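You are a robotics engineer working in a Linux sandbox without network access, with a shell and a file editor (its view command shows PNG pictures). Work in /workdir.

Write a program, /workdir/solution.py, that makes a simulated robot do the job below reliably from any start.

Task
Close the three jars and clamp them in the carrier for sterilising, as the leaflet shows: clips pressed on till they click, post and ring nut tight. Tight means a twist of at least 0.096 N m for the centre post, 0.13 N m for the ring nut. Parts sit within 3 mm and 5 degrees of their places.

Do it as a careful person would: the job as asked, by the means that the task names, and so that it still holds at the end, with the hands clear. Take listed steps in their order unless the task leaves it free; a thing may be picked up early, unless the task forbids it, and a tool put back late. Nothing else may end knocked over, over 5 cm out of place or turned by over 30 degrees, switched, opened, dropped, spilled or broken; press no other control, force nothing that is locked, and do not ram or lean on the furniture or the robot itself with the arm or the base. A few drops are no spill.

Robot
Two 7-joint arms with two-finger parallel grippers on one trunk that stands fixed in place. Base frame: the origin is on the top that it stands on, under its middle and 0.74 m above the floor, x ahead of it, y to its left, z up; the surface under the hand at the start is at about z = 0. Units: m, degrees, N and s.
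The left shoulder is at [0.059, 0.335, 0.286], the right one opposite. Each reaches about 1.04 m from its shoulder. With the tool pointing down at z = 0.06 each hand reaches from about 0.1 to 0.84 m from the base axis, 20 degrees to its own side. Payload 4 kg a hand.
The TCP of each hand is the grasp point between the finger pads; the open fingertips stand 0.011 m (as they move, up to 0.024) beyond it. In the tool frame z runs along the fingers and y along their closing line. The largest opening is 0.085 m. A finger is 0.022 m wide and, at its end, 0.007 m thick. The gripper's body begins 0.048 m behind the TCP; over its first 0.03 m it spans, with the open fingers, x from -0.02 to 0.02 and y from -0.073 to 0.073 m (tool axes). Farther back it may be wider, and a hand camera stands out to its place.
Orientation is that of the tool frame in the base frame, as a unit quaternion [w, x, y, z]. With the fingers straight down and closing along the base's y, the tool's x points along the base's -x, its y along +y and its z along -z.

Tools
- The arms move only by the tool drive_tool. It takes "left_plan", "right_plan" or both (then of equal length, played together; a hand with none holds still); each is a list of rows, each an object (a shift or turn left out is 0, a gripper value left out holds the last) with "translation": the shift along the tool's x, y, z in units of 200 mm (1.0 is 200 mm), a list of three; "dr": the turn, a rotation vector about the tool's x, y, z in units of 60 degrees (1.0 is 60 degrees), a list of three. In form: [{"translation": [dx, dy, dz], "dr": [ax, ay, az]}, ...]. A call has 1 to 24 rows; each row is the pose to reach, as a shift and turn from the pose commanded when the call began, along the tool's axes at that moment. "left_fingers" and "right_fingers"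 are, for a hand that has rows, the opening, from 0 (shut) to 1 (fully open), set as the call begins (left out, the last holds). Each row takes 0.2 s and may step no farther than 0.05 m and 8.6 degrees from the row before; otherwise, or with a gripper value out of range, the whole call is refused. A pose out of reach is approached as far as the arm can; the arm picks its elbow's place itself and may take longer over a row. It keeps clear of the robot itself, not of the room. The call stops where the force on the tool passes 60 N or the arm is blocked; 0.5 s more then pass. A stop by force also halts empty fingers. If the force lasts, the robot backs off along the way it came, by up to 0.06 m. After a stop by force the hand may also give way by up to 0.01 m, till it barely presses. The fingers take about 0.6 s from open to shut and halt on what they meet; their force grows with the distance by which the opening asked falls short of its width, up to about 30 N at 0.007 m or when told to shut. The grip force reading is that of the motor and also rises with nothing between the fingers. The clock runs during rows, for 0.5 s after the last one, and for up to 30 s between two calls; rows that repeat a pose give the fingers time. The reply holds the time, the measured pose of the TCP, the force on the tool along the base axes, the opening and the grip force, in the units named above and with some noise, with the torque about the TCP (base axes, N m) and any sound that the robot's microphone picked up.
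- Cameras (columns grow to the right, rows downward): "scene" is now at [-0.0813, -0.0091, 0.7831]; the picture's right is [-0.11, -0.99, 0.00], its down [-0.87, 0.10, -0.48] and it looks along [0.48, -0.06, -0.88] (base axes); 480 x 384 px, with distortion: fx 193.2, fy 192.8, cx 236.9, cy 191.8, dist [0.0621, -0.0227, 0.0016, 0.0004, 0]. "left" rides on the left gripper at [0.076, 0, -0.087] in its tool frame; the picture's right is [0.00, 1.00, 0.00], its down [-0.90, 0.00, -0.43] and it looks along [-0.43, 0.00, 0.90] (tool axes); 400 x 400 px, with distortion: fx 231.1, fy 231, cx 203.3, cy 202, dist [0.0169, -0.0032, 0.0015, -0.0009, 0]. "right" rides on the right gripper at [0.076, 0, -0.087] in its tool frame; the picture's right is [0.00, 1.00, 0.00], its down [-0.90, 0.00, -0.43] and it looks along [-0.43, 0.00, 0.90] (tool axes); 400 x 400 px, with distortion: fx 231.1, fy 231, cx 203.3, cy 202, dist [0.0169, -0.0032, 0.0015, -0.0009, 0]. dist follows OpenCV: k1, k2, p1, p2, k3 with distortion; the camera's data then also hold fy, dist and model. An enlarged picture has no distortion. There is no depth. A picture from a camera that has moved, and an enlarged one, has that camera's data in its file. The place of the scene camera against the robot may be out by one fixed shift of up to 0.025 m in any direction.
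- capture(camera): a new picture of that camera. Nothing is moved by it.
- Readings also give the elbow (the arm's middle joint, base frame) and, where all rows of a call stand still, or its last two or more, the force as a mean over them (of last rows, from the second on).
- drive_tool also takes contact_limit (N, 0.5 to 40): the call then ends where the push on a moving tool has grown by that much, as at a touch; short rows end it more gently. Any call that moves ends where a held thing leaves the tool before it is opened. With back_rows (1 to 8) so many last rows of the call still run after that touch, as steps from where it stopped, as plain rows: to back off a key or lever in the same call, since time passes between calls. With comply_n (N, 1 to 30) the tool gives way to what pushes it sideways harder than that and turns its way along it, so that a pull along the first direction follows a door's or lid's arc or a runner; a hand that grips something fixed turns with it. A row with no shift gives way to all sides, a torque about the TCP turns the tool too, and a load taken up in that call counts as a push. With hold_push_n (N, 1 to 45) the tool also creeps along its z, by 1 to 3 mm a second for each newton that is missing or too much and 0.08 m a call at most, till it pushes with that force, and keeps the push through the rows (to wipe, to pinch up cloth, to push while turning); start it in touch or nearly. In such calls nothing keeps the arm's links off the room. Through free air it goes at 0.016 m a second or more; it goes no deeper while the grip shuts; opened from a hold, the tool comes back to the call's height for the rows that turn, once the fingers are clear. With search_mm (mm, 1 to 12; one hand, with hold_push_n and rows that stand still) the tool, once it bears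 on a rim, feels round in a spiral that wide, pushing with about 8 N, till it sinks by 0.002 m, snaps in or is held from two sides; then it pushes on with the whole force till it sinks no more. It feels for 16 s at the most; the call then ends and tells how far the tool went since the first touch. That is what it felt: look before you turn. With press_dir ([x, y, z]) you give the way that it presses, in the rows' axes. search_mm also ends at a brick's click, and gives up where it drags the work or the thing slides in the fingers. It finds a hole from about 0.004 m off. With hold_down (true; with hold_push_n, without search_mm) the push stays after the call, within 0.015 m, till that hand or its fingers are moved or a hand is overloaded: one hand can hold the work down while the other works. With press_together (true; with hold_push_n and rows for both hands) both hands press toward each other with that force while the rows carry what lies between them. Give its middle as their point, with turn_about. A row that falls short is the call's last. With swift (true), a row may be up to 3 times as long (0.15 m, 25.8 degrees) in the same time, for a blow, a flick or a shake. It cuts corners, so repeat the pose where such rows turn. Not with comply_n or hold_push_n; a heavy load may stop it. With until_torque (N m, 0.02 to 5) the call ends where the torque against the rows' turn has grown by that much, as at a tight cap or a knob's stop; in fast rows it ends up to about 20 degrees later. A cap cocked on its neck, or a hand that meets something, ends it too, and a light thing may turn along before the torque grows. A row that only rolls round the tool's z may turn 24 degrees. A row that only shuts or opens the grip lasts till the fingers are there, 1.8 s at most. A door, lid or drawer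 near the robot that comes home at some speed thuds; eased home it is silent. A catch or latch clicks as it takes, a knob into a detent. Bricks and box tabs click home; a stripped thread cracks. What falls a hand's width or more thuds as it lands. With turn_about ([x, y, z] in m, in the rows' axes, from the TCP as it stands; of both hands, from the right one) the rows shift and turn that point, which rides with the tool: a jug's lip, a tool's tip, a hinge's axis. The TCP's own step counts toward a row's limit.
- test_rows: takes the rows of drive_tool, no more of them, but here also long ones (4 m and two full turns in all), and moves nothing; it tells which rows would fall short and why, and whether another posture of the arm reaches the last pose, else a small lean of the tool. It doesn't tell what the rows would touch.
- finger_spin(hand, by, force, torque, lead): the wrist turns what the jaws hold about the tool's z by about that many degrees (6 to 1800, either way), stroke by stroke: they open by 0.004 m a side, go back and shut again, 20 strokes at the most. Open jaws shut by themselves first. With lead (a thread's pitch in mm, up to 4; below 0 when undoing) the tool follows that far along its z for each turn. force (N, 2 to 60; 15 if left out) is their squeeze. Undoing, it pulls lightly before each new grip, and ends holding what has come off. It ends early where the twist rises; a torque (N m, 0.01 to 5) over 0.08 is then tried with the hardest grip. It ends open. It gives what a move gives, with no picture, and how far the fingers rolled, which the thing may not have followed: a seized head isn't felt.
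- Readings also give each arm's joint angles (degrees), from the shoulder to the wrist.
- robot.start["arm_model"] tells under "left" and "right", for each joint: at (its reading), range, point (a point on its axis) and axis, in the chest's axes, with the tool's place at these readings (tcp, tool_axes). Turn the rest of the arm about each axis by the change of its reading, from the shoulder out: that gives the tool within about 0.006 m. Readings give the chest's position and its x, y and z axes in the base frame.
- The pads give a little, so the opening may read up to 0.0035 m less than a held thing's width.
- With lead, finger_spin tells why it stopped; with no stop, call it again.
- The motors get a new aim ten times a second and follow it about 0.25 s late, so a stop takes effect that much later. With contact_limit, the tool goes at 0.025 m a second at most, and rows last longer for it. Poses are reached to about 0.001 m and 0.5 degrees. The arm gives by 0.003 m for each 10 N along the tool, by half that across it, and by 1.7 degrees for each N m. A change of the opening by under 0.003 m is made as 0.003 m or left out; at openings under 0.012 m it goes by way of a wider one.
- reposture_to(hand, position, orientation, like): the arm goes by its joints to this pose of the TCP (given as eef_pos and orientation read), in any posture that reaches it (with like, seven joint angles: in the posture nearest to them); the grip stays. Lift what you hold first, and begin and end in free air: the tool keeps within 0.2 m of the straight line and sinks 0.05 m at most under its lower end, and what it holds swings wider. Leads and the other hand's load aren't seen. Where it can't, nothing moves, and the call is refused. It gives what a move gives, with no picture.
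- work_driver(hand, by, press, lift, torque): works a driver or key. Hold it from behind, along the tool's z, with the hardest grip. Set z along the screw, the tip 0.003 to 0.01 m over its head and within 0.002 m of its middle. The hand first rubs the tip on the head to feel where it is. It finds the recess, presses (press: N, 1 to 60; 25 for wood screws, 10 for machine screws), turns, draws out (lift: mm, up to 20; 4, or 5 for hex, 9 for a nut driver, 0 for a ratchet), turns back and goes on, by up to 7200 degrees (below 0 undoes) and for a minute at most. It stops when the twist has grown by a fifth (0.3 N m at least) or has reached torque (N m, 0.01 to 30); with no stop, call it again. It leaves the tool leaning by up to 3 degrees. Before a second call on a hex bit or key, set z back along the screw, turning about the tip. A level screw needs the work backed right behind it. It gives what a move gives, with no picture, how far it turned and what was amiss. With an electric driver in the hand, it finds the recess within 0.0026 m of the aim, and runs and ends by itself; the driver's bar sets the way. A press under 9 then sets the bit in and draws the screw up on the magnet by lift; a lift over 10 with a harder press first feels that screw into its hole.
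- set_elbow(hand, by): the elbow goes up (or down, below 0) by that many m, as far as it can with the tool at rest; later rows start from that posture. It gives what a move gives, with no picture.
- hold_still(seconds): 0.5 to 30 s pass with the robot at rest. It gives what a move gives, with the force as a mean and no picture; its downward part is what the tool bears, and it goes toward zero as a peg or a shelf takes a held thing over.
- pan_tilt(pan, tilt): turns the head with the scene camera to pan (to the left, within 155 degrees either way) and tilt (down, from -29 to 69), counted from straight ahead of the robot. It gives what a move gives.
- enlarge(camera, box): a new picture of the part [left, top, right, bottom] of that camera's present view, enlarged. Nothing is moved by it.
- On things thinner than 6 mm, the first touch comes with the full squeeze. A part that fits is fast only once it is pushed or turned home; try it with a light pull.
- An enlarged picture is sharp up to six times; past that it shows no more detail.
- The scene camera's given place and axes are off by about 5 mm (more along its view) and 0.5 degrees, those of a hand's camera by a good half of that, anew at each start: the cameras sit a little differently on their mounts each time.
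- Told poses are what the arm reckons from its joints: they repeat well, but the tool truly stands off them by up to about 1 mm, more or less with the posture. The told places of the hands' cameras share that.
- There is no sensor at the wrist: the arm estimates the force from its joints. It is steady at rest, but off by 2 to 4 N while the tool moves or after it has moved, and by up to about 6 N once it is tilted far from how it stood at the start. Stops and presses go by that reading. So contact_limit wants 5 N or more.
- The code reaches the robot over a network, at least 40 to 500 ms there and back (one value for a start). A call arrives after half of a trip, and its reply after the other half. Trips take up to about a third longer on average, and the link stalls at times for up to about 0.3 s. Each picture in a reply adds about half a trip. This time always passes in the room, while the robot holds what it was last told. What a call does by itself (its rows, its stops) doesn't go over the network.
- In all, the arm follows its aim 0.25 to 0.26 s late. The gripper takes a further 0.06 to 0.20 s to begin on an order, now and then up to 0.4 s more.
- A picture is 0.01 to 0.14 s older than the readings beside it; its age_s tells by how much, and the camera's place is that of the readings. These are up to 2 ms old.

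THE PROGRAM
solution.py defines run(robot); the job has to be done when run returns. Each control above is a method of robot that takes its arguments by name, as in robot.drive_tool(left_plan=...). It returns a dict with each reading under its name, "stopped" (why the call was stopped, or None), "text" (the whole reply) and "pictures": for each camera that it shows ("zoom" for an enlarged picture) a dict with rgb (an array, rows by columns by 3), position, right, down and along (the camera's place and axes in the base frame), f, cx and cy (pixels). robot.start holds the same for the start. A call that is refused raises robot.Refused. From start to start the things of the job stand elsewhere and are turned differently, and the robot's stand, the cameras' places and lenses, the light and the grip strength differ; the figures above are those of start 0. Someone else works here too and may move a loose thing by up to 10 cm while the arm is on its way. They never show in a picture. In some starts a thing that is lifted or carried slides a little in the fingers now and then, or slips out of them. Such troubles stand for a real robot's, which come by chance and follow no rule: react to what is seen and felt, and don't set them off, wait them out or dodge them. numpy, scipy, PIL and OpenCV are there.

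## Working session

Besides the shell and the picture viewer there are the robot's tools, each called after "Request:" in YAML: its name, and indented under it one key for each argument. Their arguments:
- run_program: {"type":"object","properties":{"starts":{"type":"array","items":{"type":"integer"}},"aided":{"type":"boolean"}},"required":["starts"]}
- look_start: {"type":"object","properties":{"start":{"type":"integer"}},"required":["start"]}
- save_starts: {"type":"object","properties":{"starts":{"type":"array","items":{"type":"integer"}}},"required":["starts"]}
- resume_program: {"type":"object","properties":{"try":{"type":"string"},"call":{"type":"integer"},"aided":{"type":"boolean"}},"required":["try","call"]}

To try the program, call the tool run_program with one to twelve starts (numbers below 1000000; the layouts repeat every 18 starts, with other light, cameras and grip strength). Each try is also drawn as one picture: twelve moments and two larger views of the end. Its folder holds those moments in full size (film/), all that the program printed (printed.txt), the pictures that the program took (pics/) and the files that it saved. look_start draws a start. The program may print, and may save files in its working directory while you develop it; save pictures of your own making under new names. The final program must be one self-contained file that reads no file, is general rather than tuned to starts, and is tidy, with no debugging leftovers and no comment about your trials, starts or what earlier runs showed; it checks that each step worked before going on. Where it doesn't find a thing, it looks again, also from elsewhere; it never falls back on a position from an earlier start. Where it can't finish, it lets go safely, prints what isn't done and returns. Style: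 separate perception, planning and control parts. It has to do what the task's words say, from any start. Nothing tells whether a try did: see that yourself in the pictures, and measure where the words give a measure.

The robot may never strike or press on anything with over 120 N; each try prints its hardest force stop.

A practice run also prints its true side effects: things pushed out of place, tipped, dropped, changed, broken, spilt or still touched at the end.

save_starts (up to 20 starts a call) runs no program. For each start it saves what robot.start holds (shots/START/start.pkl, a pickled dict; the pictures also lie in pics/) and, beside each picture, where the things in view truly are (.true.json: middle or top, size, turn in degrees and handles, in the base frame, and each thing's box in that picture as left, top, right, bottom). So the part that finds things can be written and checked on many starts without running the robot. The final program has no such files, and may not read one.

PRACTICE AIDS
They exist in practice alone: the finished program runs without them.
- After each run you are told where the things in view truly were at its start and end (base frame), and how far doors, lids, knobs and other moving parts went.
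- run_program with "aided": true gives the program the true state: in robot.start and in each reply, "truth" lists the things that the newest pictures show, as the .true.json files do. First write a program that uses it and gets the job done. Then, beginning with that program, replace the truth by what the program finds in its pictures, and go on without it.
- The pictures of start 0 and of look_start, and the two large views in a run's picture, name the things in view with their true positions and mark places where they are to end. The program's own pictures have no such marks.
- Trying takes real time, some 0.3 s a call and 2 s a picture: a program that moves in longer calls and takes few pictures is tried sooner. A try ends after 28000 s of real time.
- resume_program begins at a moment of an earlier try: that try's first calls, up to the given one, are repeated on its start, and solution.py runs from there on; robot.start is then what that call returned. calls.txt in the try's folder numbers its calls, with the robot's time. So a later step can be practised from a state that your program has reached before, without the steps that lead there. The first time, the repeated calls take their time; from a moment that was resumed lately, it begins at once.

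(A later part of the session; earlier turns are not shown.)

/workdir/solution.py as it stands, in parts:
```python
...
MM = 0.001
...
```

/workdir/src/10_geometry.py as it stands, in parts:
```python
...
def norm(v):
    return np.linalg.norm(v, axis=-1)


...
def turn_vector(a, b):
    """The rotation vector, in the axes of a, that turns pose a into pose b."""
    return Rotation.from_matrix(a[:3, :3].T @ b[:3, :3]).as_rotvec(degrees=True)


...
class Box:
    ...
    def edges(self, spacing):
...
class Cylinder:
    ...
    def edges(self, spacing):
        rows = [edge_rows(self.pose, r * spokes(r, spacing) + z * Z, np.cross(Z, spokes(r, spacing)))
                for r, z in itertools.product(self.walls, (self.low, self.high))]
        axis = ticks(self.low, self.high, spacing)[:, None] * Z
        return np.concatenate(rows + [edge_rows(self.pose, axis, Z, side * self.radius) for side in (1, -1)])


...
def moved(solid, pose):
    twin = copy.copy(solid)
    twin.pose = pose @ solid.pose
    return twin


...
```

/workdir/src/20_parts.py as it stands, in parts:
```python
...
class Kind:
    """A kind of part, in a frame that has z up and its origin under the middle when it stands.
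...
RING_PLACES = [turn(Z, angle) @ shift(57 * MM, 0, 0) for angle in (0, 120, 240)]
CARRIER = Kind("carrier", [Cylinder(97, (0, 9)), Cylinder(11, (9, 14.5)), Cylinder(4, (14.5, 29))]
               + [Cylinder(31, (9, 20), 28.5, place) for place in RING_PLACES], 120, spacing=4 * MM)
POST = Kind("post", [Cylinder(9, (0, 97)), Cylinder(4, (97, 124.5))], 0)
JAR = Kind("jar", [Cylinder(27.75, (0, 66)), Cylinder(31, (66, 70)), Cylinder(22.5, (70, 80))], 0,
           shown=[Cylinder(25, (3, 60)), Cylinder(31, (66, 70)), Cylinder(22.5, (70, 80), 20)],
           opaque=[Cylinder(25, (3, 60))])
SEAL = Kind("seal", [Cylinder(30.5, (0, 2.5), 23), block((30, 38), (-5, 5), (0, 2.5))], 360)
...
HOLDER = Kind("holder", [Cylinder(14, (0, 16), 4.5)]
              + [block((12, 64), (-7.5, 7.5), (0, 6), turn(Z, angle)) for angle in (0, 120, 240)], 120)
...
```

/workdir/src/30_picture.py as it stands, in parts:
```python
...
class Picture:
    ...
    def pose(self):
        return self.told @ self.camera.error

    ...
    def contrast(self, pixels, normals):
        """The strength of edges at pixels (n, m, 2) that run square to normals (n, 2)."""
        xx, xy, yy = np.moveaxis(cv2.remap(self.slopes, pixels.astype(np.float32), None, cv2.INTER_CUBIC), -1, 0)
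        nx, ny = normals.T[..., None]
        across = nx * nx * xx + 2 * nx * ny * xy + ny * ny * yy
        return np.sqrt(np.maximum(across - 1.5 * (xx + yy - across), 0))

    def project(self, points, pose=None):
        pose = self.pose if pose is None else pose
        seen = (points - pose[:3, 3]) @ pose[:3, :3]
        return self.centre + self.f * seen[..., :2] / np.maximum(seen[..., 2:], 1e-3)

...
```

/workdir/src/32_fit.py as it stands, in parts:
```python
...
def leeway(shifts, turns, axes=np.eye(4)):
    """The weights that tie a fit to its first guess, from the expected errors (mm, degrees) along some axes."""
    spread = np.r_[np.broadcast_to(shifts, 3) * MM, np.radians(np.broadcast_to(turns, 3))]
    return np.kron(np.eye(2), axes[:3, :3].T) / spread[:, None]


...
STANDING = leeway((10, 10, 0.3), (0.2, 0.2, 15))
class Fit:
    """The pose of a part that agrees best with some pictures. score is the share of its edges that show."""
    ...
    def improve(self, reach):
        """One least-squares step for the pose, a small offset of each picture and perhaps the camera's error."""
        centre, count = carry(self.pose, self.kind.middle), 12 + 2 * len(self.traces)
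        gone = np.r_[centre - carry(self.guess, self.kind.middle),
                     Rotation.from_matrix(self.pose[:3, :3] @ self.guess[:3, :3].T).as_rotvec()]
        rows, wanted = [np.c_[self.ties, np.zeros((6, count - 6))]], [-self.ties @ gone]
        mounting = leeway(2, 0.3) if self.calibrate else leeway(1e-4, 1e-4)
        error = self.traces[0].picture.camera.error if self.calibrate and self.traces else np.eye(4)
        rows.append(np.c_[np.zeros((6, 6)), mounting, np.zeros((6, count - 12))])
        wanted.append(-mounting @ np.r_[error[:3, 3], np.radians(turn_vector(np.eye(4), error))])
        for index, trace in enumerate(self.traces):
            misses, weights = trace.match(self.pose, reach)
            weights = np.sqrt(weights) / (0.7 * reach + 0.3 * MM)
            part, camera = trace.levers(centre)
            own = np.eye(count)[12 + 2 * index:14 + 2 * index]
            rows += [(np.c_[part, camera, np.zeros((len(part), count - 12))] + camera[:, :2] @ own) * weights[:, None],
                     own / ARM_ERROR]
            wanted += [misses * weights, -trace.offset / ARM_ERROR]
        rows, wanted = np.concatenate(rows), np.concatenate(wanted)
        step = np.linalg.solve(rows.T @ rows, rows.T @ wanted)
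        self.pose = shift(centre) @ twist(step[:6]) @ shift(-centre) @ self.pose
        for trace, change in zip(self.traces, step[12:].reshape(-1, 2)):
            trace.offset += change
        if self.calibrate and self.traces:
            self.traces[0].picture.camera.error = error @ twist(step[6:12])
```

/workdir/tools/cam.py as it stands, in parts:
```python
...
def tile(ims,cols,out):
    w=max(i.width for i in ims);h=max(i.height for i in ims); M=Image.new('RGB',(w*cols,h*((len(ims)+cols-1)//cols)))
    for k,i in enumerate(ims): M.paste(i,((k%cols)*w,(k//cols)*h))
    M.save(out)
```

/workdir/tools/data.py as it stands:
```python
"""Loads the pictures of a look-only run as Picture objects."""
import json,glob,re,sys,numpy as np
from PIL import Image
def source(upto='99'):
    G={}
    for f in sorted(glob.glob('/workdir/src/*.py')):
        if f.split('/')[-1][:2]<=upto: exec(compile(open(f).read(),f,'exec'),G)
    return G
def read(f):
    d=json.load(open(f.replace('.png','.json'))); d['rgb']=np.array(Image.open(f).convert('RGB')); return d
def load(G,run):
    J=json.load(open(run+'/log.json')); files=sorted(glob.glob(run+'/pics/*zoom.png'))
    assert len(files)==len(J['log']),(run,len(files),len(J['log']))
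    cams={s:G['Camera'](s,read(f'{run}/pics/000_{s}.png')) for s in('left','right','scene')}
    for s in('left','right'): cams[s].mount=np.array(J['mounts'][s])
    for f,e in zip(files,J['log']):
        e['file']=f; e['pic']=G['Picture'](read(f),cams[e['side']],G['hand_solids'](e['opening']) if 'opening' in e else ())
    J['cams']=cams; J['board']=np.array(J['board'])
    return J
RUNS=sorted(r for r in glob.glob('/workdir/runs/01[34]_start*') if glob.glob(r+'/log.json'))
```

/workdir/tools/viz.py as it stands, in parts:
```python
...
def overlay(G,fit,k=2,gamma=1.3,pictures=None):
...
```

View /workdir/v/a.png

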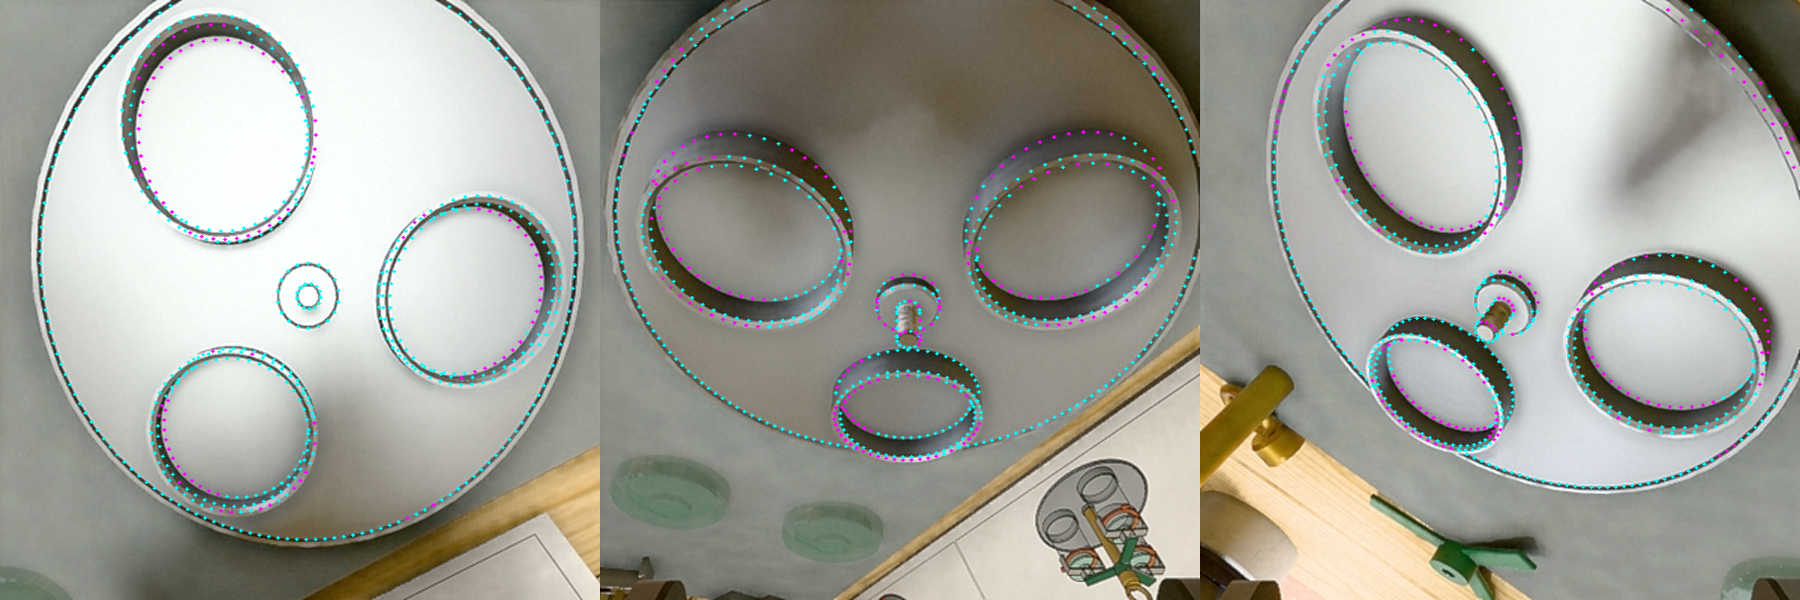

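View /workdir/v/b.png

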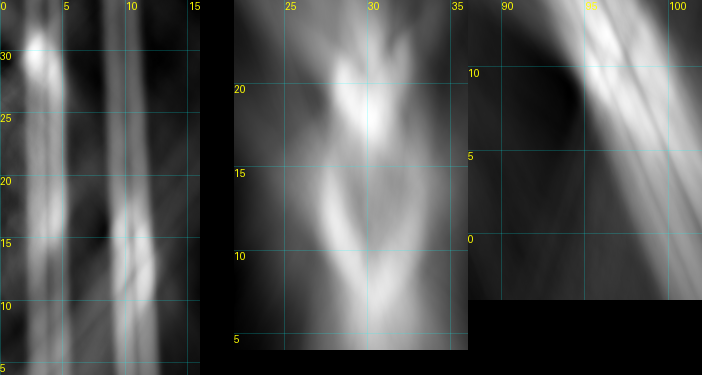

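```bash
cd /workdir && cat >> tools/data.py <<'E'
def truth_pose(G,t):
    """pose of an untilted or flat-lying part from its truth entry (None if not determined)"""
    shift,turn,Z,X=G['shift'],G['turn'],G['Z'],G['X']; n=t['name'].split()[-1]; c=np.array(t['centre'])
    if t['tilt']==0:
        z={'seal':0.018}.get(n,0.01 if t['foot_top_z'][0]>0.005 else 0)
        if n=='holder':
            R=turn(Z,t['yaw']-90); return shift(c[0],c[1],z)@R@shift(*HOLDER_OFF,0)
        return shift(c[0],c[1],z)@turn(Z,t['yaw']-90 if n=='seal' else t['yaw'])
    if n=='clip' and t['tilt']==90: return shift(c[0],c[1],0.017)@turn(Z,t['yaw'])@turn(X,90)@shift(0,0,-0.02)
HOLDER_OFF=(0,0)
def groups(J):
    out={}
    for e in J['log']:
        if 'truth' in e: out.setdefault((e['tag'],tuple(e['truth']['centre'])),[]).append(e)
    return out
E
cat > /tmp/t.py <<'E'
import sys,time; sys.path.insert(0,'/workdir/tools')
from data import *; from viz import *; from cam import tile
G=source(); globals().update(G); np.set_printoptions(precision=2,suppress=True,linewidth=200)
ims=[]
for run in RUNS:
    J=load(G,run)
    S=Kind('s',[moved(s,shift(x,0,0)) for x in(-0.096,0,0.096) for s in SEAL.solids],360)
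    pics=[e['pic'] for e in J['log'] if e['tag']=='seal']
    g=J['board']@shift(0,0.29,0.018)@turn(Z,180)
    f=Fit(S,g,pics,leeway(0.01,0.01),(0.004,0.003,0.002,0.001,0.0006,0.0004),calibrate=True); E=J['cams']['left'].error
    print(run[-2:],'%.2f'%f.score,'eye',E[:3,3]*1000,turn_vector(np.eye(4),E),'off',np.array([norm(t.offset) for t in f.traces])*1000)
    if run[-2:]=='18': ims+=overlay(G,f,1.5)[:3]
    for (n,c),es in groups(J).items():
        if n=='holder' and run[-2:]=='18':
            h=Fit(HOLDER,truth_pose(G,es[0]['truth']),[e['pic'] for e in es],STANDING,(0.005,0.003,0.002,0.001,0.0006,0.0004),calibrate=True); ims+=overlay(G,h,1.5); print(h.pose[:3,3]*1000,c,h.score)
tile(ims,3,'/workdir/v/a.png')
E
python3 /tmp/t.py
```

```text
18 0.75 eye [ 1.69 -0.81  3.39] [-0.41 -0.07  0.17] off [4.77 2.9  2.58 1.64 1.64 3.9  2.73 0.88 1.56]
[ 272.27 -135.37   10.48] (0.278, -0.13, 0.018) 0.4212805940954865
19 0.75 eye [ 3.82 -3.83  0.94] [-0.59 -0.05  0.23] off [2.7  1.36 1.94 2.09 1.   0.51 3.47 1.23 2.02]
20 0.76 eye [-0.24 -3.52  0.34] [-0.59 -0.08  0.08] off [0.59 0.63 2.29 0.55 0.56 0.44 2.79 0.49 1.44]
21 0.69 eye [ 5.62 -0.7   7.08] [-0.31 -0.4  -0.32] off [0.84 2.4  0.97 0.82 2.08 0.62 3.68 2.02 0.35]
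23 0.76 eye [ 4.83  0.21 -1.44] [-0.02 -0.17 -0.47] off [3.36 1.24 1.31 1.75 0.95 0.83 3.64 1.98 0.64]
24 0.70 eye [-3.66  1.49  1.47] [ 0.2  -0.05 -0.39] off [1.21 1.19 1.88 1.31 1.14 1.75 3.32 1.58 5.08]
25 0.74 eye [-2.04 -3.43 -3.69] [-0.26 -0.12  0.06] off [1.42 0.51 1.58 1.56 0.67 1.24 3.14 1.38 0.64]
26 0.76 eye [ 3.71 -3.68 -0.84] [-0.33 -0.26 -0.06] off [1.92 1.4  1.86 0.88 1.24 0.64 0.7  1.3  1.13]
```

View /workdir/v/a.png

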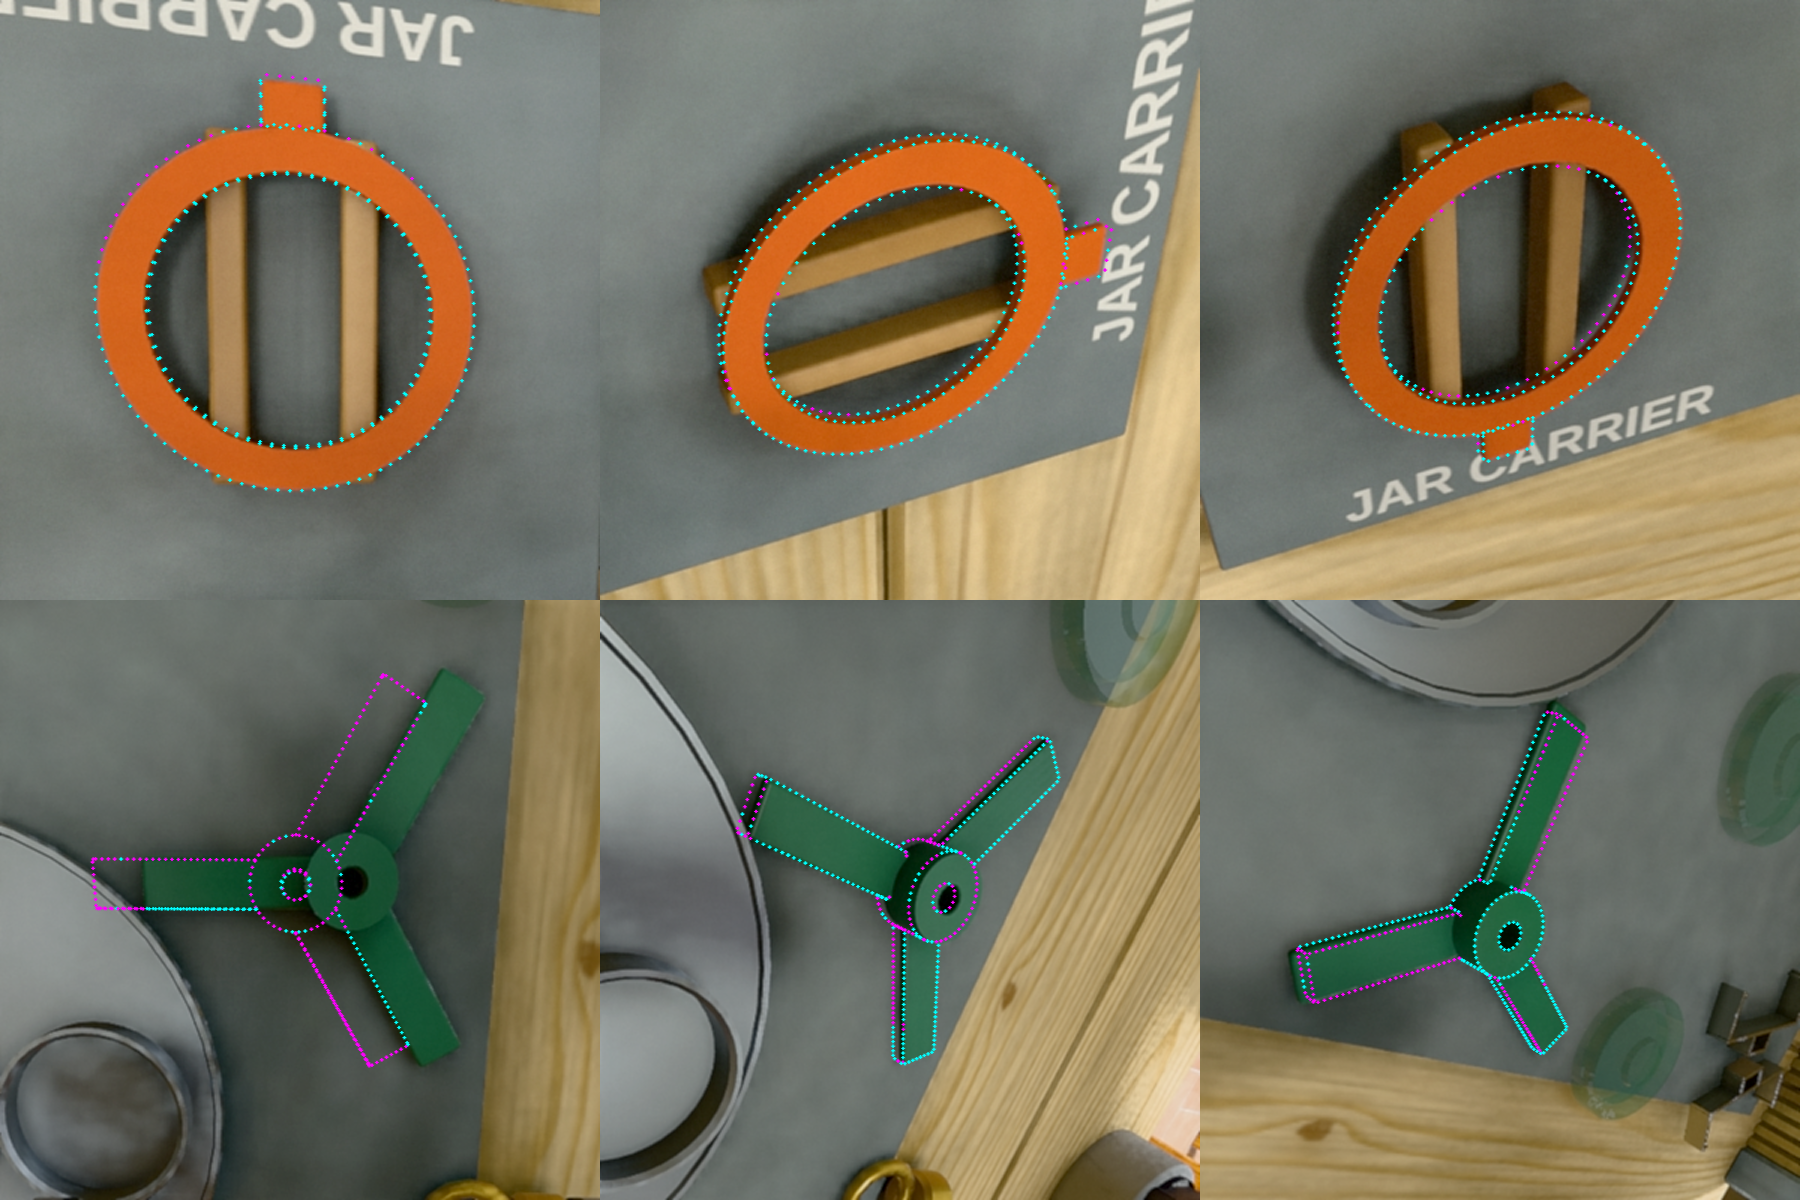

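```bash
cd /workdir && python3 - <<'E'
s=open('/workdir/src/32_fit.py').read()
s=s.replace("weights = np.sqrt(weights) / (0.7 * reach + 0.3 * MM)","weights = np.sqrt(weights * min(1, 30 / len(weights))) / (0.8 * reach)")
open('/workdir/src/32_fit.py','w').write(s)
E
sed -i 's/^HOLDER_OFF=(0,0)/HOLDER_OFF=(-0.0128,0)/' tools/data.py
cat > /tmp/t.py <<'E'
import sys,time; sys.path.insert(0,'/workdir/tools')
from data import *; from viz import *; from cam import tile
G=source(); globals().update(G); np.set_printoptions(precision=2,suppress=True,linewidth=200)
ims=[]
for run in RUNS:
    J=load(G,run)
    S=Kind('s',[moved(s,shift(x,0,0)) for x in(-0.096,0,0.096) for s in SEAL.solids],360)
    pics=[e['pic'] for e in J['log'] if e['tag']=='seal']
    g=J['board']@shift(0,0.29,0.018)@turn(Z,180)
    f=Fit(S,g,pics,STANDING,(0.004,0.003,0.002,0.001,0.0006,0.0004),calibrate=True); E=J['cams']['left'].error
    print(run[-2:],'%.2f'%f.score,(f.pose-g)[:3,3]*1000,'eye',E[:3,3]*1000,turn_vector(np.eye(4),E),'off',np.array([norm(t.offset) for t in f.traces])*1000)
E
python3 /tmp/t.py
```

```text
18 0.77 [ 3.68 -0.35  0.02] eye [-0.55 -0.93  2.19] [-0.21  0.06  0.14] off [0.01 0.27 0.24 0.14 0.2  0.11 0.17 0.55 0.28]
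19 0.77 [ 4.23  1.21 -0.1 ] eye [0.66 0.36 1.84] [0.07 0.05 0.18] off [0.4  0.28 0.12 0.39 0.06 0.06 0.02 0.35 0.36]
20 0.77 [3.23 0.62 0.01] eye [-3.09 -0.63  0.83] [-0.14  0.06  0.11] off [0.16 0.25 0.4  0.22 0.29 0.13 0.2  0.1  0.08]
21 0.79 [ 4.33 -0.8   0.06] eye [1.04 2.19 7.51] [-0.12  0.04 -0.25] off [0.18 0.41 0.24 0.35 0.23 0.1  0.19 0.25 0.4 ]
23 0.78 [ 3.25 -0.37 -0.2 ] eye [ 1.67  1.51 -1.63] [ 0.08  0.07 -0.33] off [0.38 0.39 0.53 0.08 0.4  0.39 0.4  0.23 0.24]
24 0.78 [ 4.33 -0.5  -0.01] eye [-0.32  1.84  0.74] [-0.04 -0.2  -0.18] off [0.25 0.24 0.15 0.04 0.19 0.05 0.23 0.16 0.17]
25 0.75 [ 3.89 -0.9  -0.05] eye [ 1.43 -1.4  -3.92] [-0.07 -0.17  0.01] off [0.23 0.16 0.06 0.28 0.29 0.32 0.39 0.25 0.07]
26 0.79 [4.47 0.9  0.  ] eye [-0.33  0.42  0.12] [0.1  0.08 0.03] off [0.34 0.14 0.1  0.05 0.09 0.16 0.13 0.13 0.1 ]
```

```bash
cd /workdir && cat >> tools/viz.py <<'E'
def circle_report(G,kind,fits,circles,span=(2.0,2.5),res=0.1,place=(np.eye(4),),out=None):
    """for each (r,z): where, near it, do the visible samples find the strongest edge?"""
    import copy
    ims=[]
    for r,z in circles:
        dr=np.arange(-span[0],span[0]+1e-9,res)*1e-3; dz=np.arange(-span[1],span[1]+1e-9,res)*1e-3; acc=np.zeros((len(dz),len(dr))); n=0
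        for f in fits:
          for pl in place:
            o=G['spokes'](r*1e-3,max(r*1e-3/5,1e-3)); k=copy.copy(kind); k.edges=G['edge_rows'](pl,r*1e-3*o+[0,0,z*1e-3],np.cross([0,0,1.],o))
            for t0 in f.traces:
                t=G['Trace'](k,f.pose,t0.picture); t.offset=t0.offset
                if len(t.edges)<3: continue
                t.project(f.pose); ax=f.pose[:3,2]; rad=np.cross(t.edges[:,3:6]@f.pose[:3,:3].T,ax)
                P=t.points[:,None,None]+dr[None,None,:,None]*rad[:,None,None]+dz[None,:,None,None]*ax
                s=t.picture.contrast(t.picture.project(P,t.camera).reshape(len(P),-1,2),t.normals); acc+=(s/(s+12)).sum(0).reshape(acc.shape); n+=len(P)
        acc/=max(n,1); i,j=np.unravel_index(acc.argmax(),acc.shape)
        print('  circle',r,z,'-> %.1f %.1f strength %.2f (now %.2f, floor %.2f) n=%d'%(r+dr[j]*1e3,z+dz[i]*1e3,acc.max(),acc[len(dz)//2,len(dr)//2],np.median(acc),n))
        ims.append(Image.fromarray((255*((acc-acc.min())/(np.ptp(acc)+1e-9))**1.5)[::-1].astype(np.uint8)).resize((acc.shape[1]*4,acc.shape[0]*4)).convert('RGB'))
    return ims
E
cat >> tools/data.py <<'E'
def calibrate_left(G,J):
    S=G['Kind']('s',[G['moved'](s,G['shift'](x,0,0)) for x in(-0.096,0,0.096) for s in G['SEAL'].solids],360)
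    g=J['board']@G['shift'](0.0037,0.29,0.018)@G['turn'](G['Z'],180)
    return G['Fit'](S,g,[e['pic'] for e in J['log'] if e['tag']=='seal'],G['leeway']((1,1,0.2),0.1),(0.004,0.003,0.002,0.001,0.0006,0.0004),calibrate=True)
E
cat > /tmp/t.py <<'E'
import sys,time; sys.path.insert(0,'/workdir/tools')
from data import *; from viz import *; from cam import tile
G=source(); globals().update(G); np.set_printoptions(precision=2,suppress=True,linewidth=200)
S=[];C=[];Jr=[];Po=[];Nu=[]
for run in RUNS:
    J=load(G,run); calibrate_left(G,J)
    g=J['board']@shift(0.04,0,0.01)@turn(Z,180)
    C.append(Fit(CARRIER,g,[e['pic'] for e in J['log'] if e['tag']=='carrier' and e['side']=='left'],STANDING))
    for (n,c),es in groups(J).items():
        p=truth_pose(G,es[0]['truth']); pics=[e['pic'] for e in es]
        if p is None or es[0]['side']!='left': continue
        if n=='seal': S.append(Fit(SEAL,p@shift(-0.0037,0,0),pics,STANDING))
        if n=='jar': Jr.append(Fit(JAR,p,pics,leeway((10,10,0.1),(0.1,0.1,15))))
        if n=='post': Po.append(Fit(POST,p,pics,leeway((10,10,0.1),(0.1,0.1,15))))
ims=[]
print('seal'); ims+=circle_report(G,SEAL,S[::2],[(30.5,2.5),(23,2.5),(30.5,0),(23,0)])
print('carrier'); ims+=circle_report(G,CARRIER,C,[(97,9),(97,0),(11,14.5),(11,9),(4,29)],(3,4))
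ims+=circle_report(G,CARRIER,C,[(31,20),(28.5,20),(31,9),(28.5,9)],place=RING_PLACES)
print('jar'); ims+=circle_report(G,JAR,Jr[::2],[(25,3),(25,60),(31,66),(31,70),(22.5,70),(22.5,80),(20,80),(27.75,0),(27.75,66)])
print('post'); ims+=circle_report(G,POST,Po,[(9,0),(9,97),(4,124.5)])
tile(ims,7,'/workdir/v/b.png')
tile(overlay(G,Jr[0],1.5)+overlay(G,Jr[10],1.5),3,'/workdir/v/a.png')
E
python3 /tmp/t.py
```

```text
seal
  circle 30.5 2.5 -> 30.9 1.6 strength 0.87 (now 0.86, floor 0.48) n=1152
  circle 23 2.5 -> 23.1 1.2 strength 0.89 (now 0.85, floor 0.49) n=1152
  circle 30.5 0 -> 30.6 0.5 strength 0.89 (now 0.89, floor 0.60) n=333
  circle 23 0 -> 23.3 0.5 strength 0.92 (now 0.86, floor 0.58) n=816
carrier
  circle 97 9 -> 94.9 8.7 strength 0.67 (now 0.66, floor 0.57) n=835
  circle 97 0 -> 97.1 4.0 strength 0.80 (now 0.66, floor 0.60) n=92
  circle 11 14.5 -> 11.0 11.0 strength 0.60 (now 0.58, floor 0.37) n=933
  circle 11 9 -> 10.8 10.4 strength 0.75 (now 0.60, floor 0.50) n=398
  circle 4 29 -> 2.8 29.4 strength 0.66 (now 0.55, floor 0.29) n=832
  circle 31 20 -> 29.9 17.7 strength 0.69 (now 0.55, floor 0.52) n=3041
  circle 28.5 20 -> 29.9 17.7 strength 0.69 (now 0.59, floor 0.53) n=3057
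  circle 31 9 -> 30.7 7.5 strength 0.68 (now 0.65, floor 0.55) n=1301
  circle 28.5 9 -> 29.2 8.7 strength 0.70 (now 0.67, floor 0.60) n=1742
jar
  circle 25 3 -> 27.0 1.0 strength 0.70 (now 0.39, floor 0.37) n=326
  circle 25 60 -> 24.8 59.4 strength 0.77 (now 0.72, floor 0.44) n=1056
  circle 31 66 -> 30.9 66.6 strength 0.44 (now 0.41, floor 0.25) n=1056
  circle 31 70 -> 31.1 70.6 strength 0.50 (now 0.44, floor 0.31) n=1056
  circle 22.5 70 -> 22.8 70.6 strength 0.55 (now 0.47, floor 0.34) n=1056
  circle 22.5 80 -> 21.4 79.6 strength 0.52 (now 0.39, floor 0.31) n=1056
  circle 20 80 -> 19.9 77.9 strength 0.53 (now 0.31, floor 0.33) n=1056
  circle 27.75 0 -> 27.7 2.5 strength 0.66 (now 0.45, floor 0.44) n=413
  circle 27.75 66 -> 27.5 64.7 strength 0.50 (now 0.39, floor 0.25) n=1056
post
  circle 9 0 -> 8.5 -1.3 strength 0.89 (now 0.89, floor 0.74) n=271
  circle 9 97 -> 9.1 97.1 strength 0.77 (now 0.77, floor 0.44) n=689
  circle 4 124.5 -> 2.9 124.0 strength 0.68 (now 0.40, floor 0.29) n=624
```

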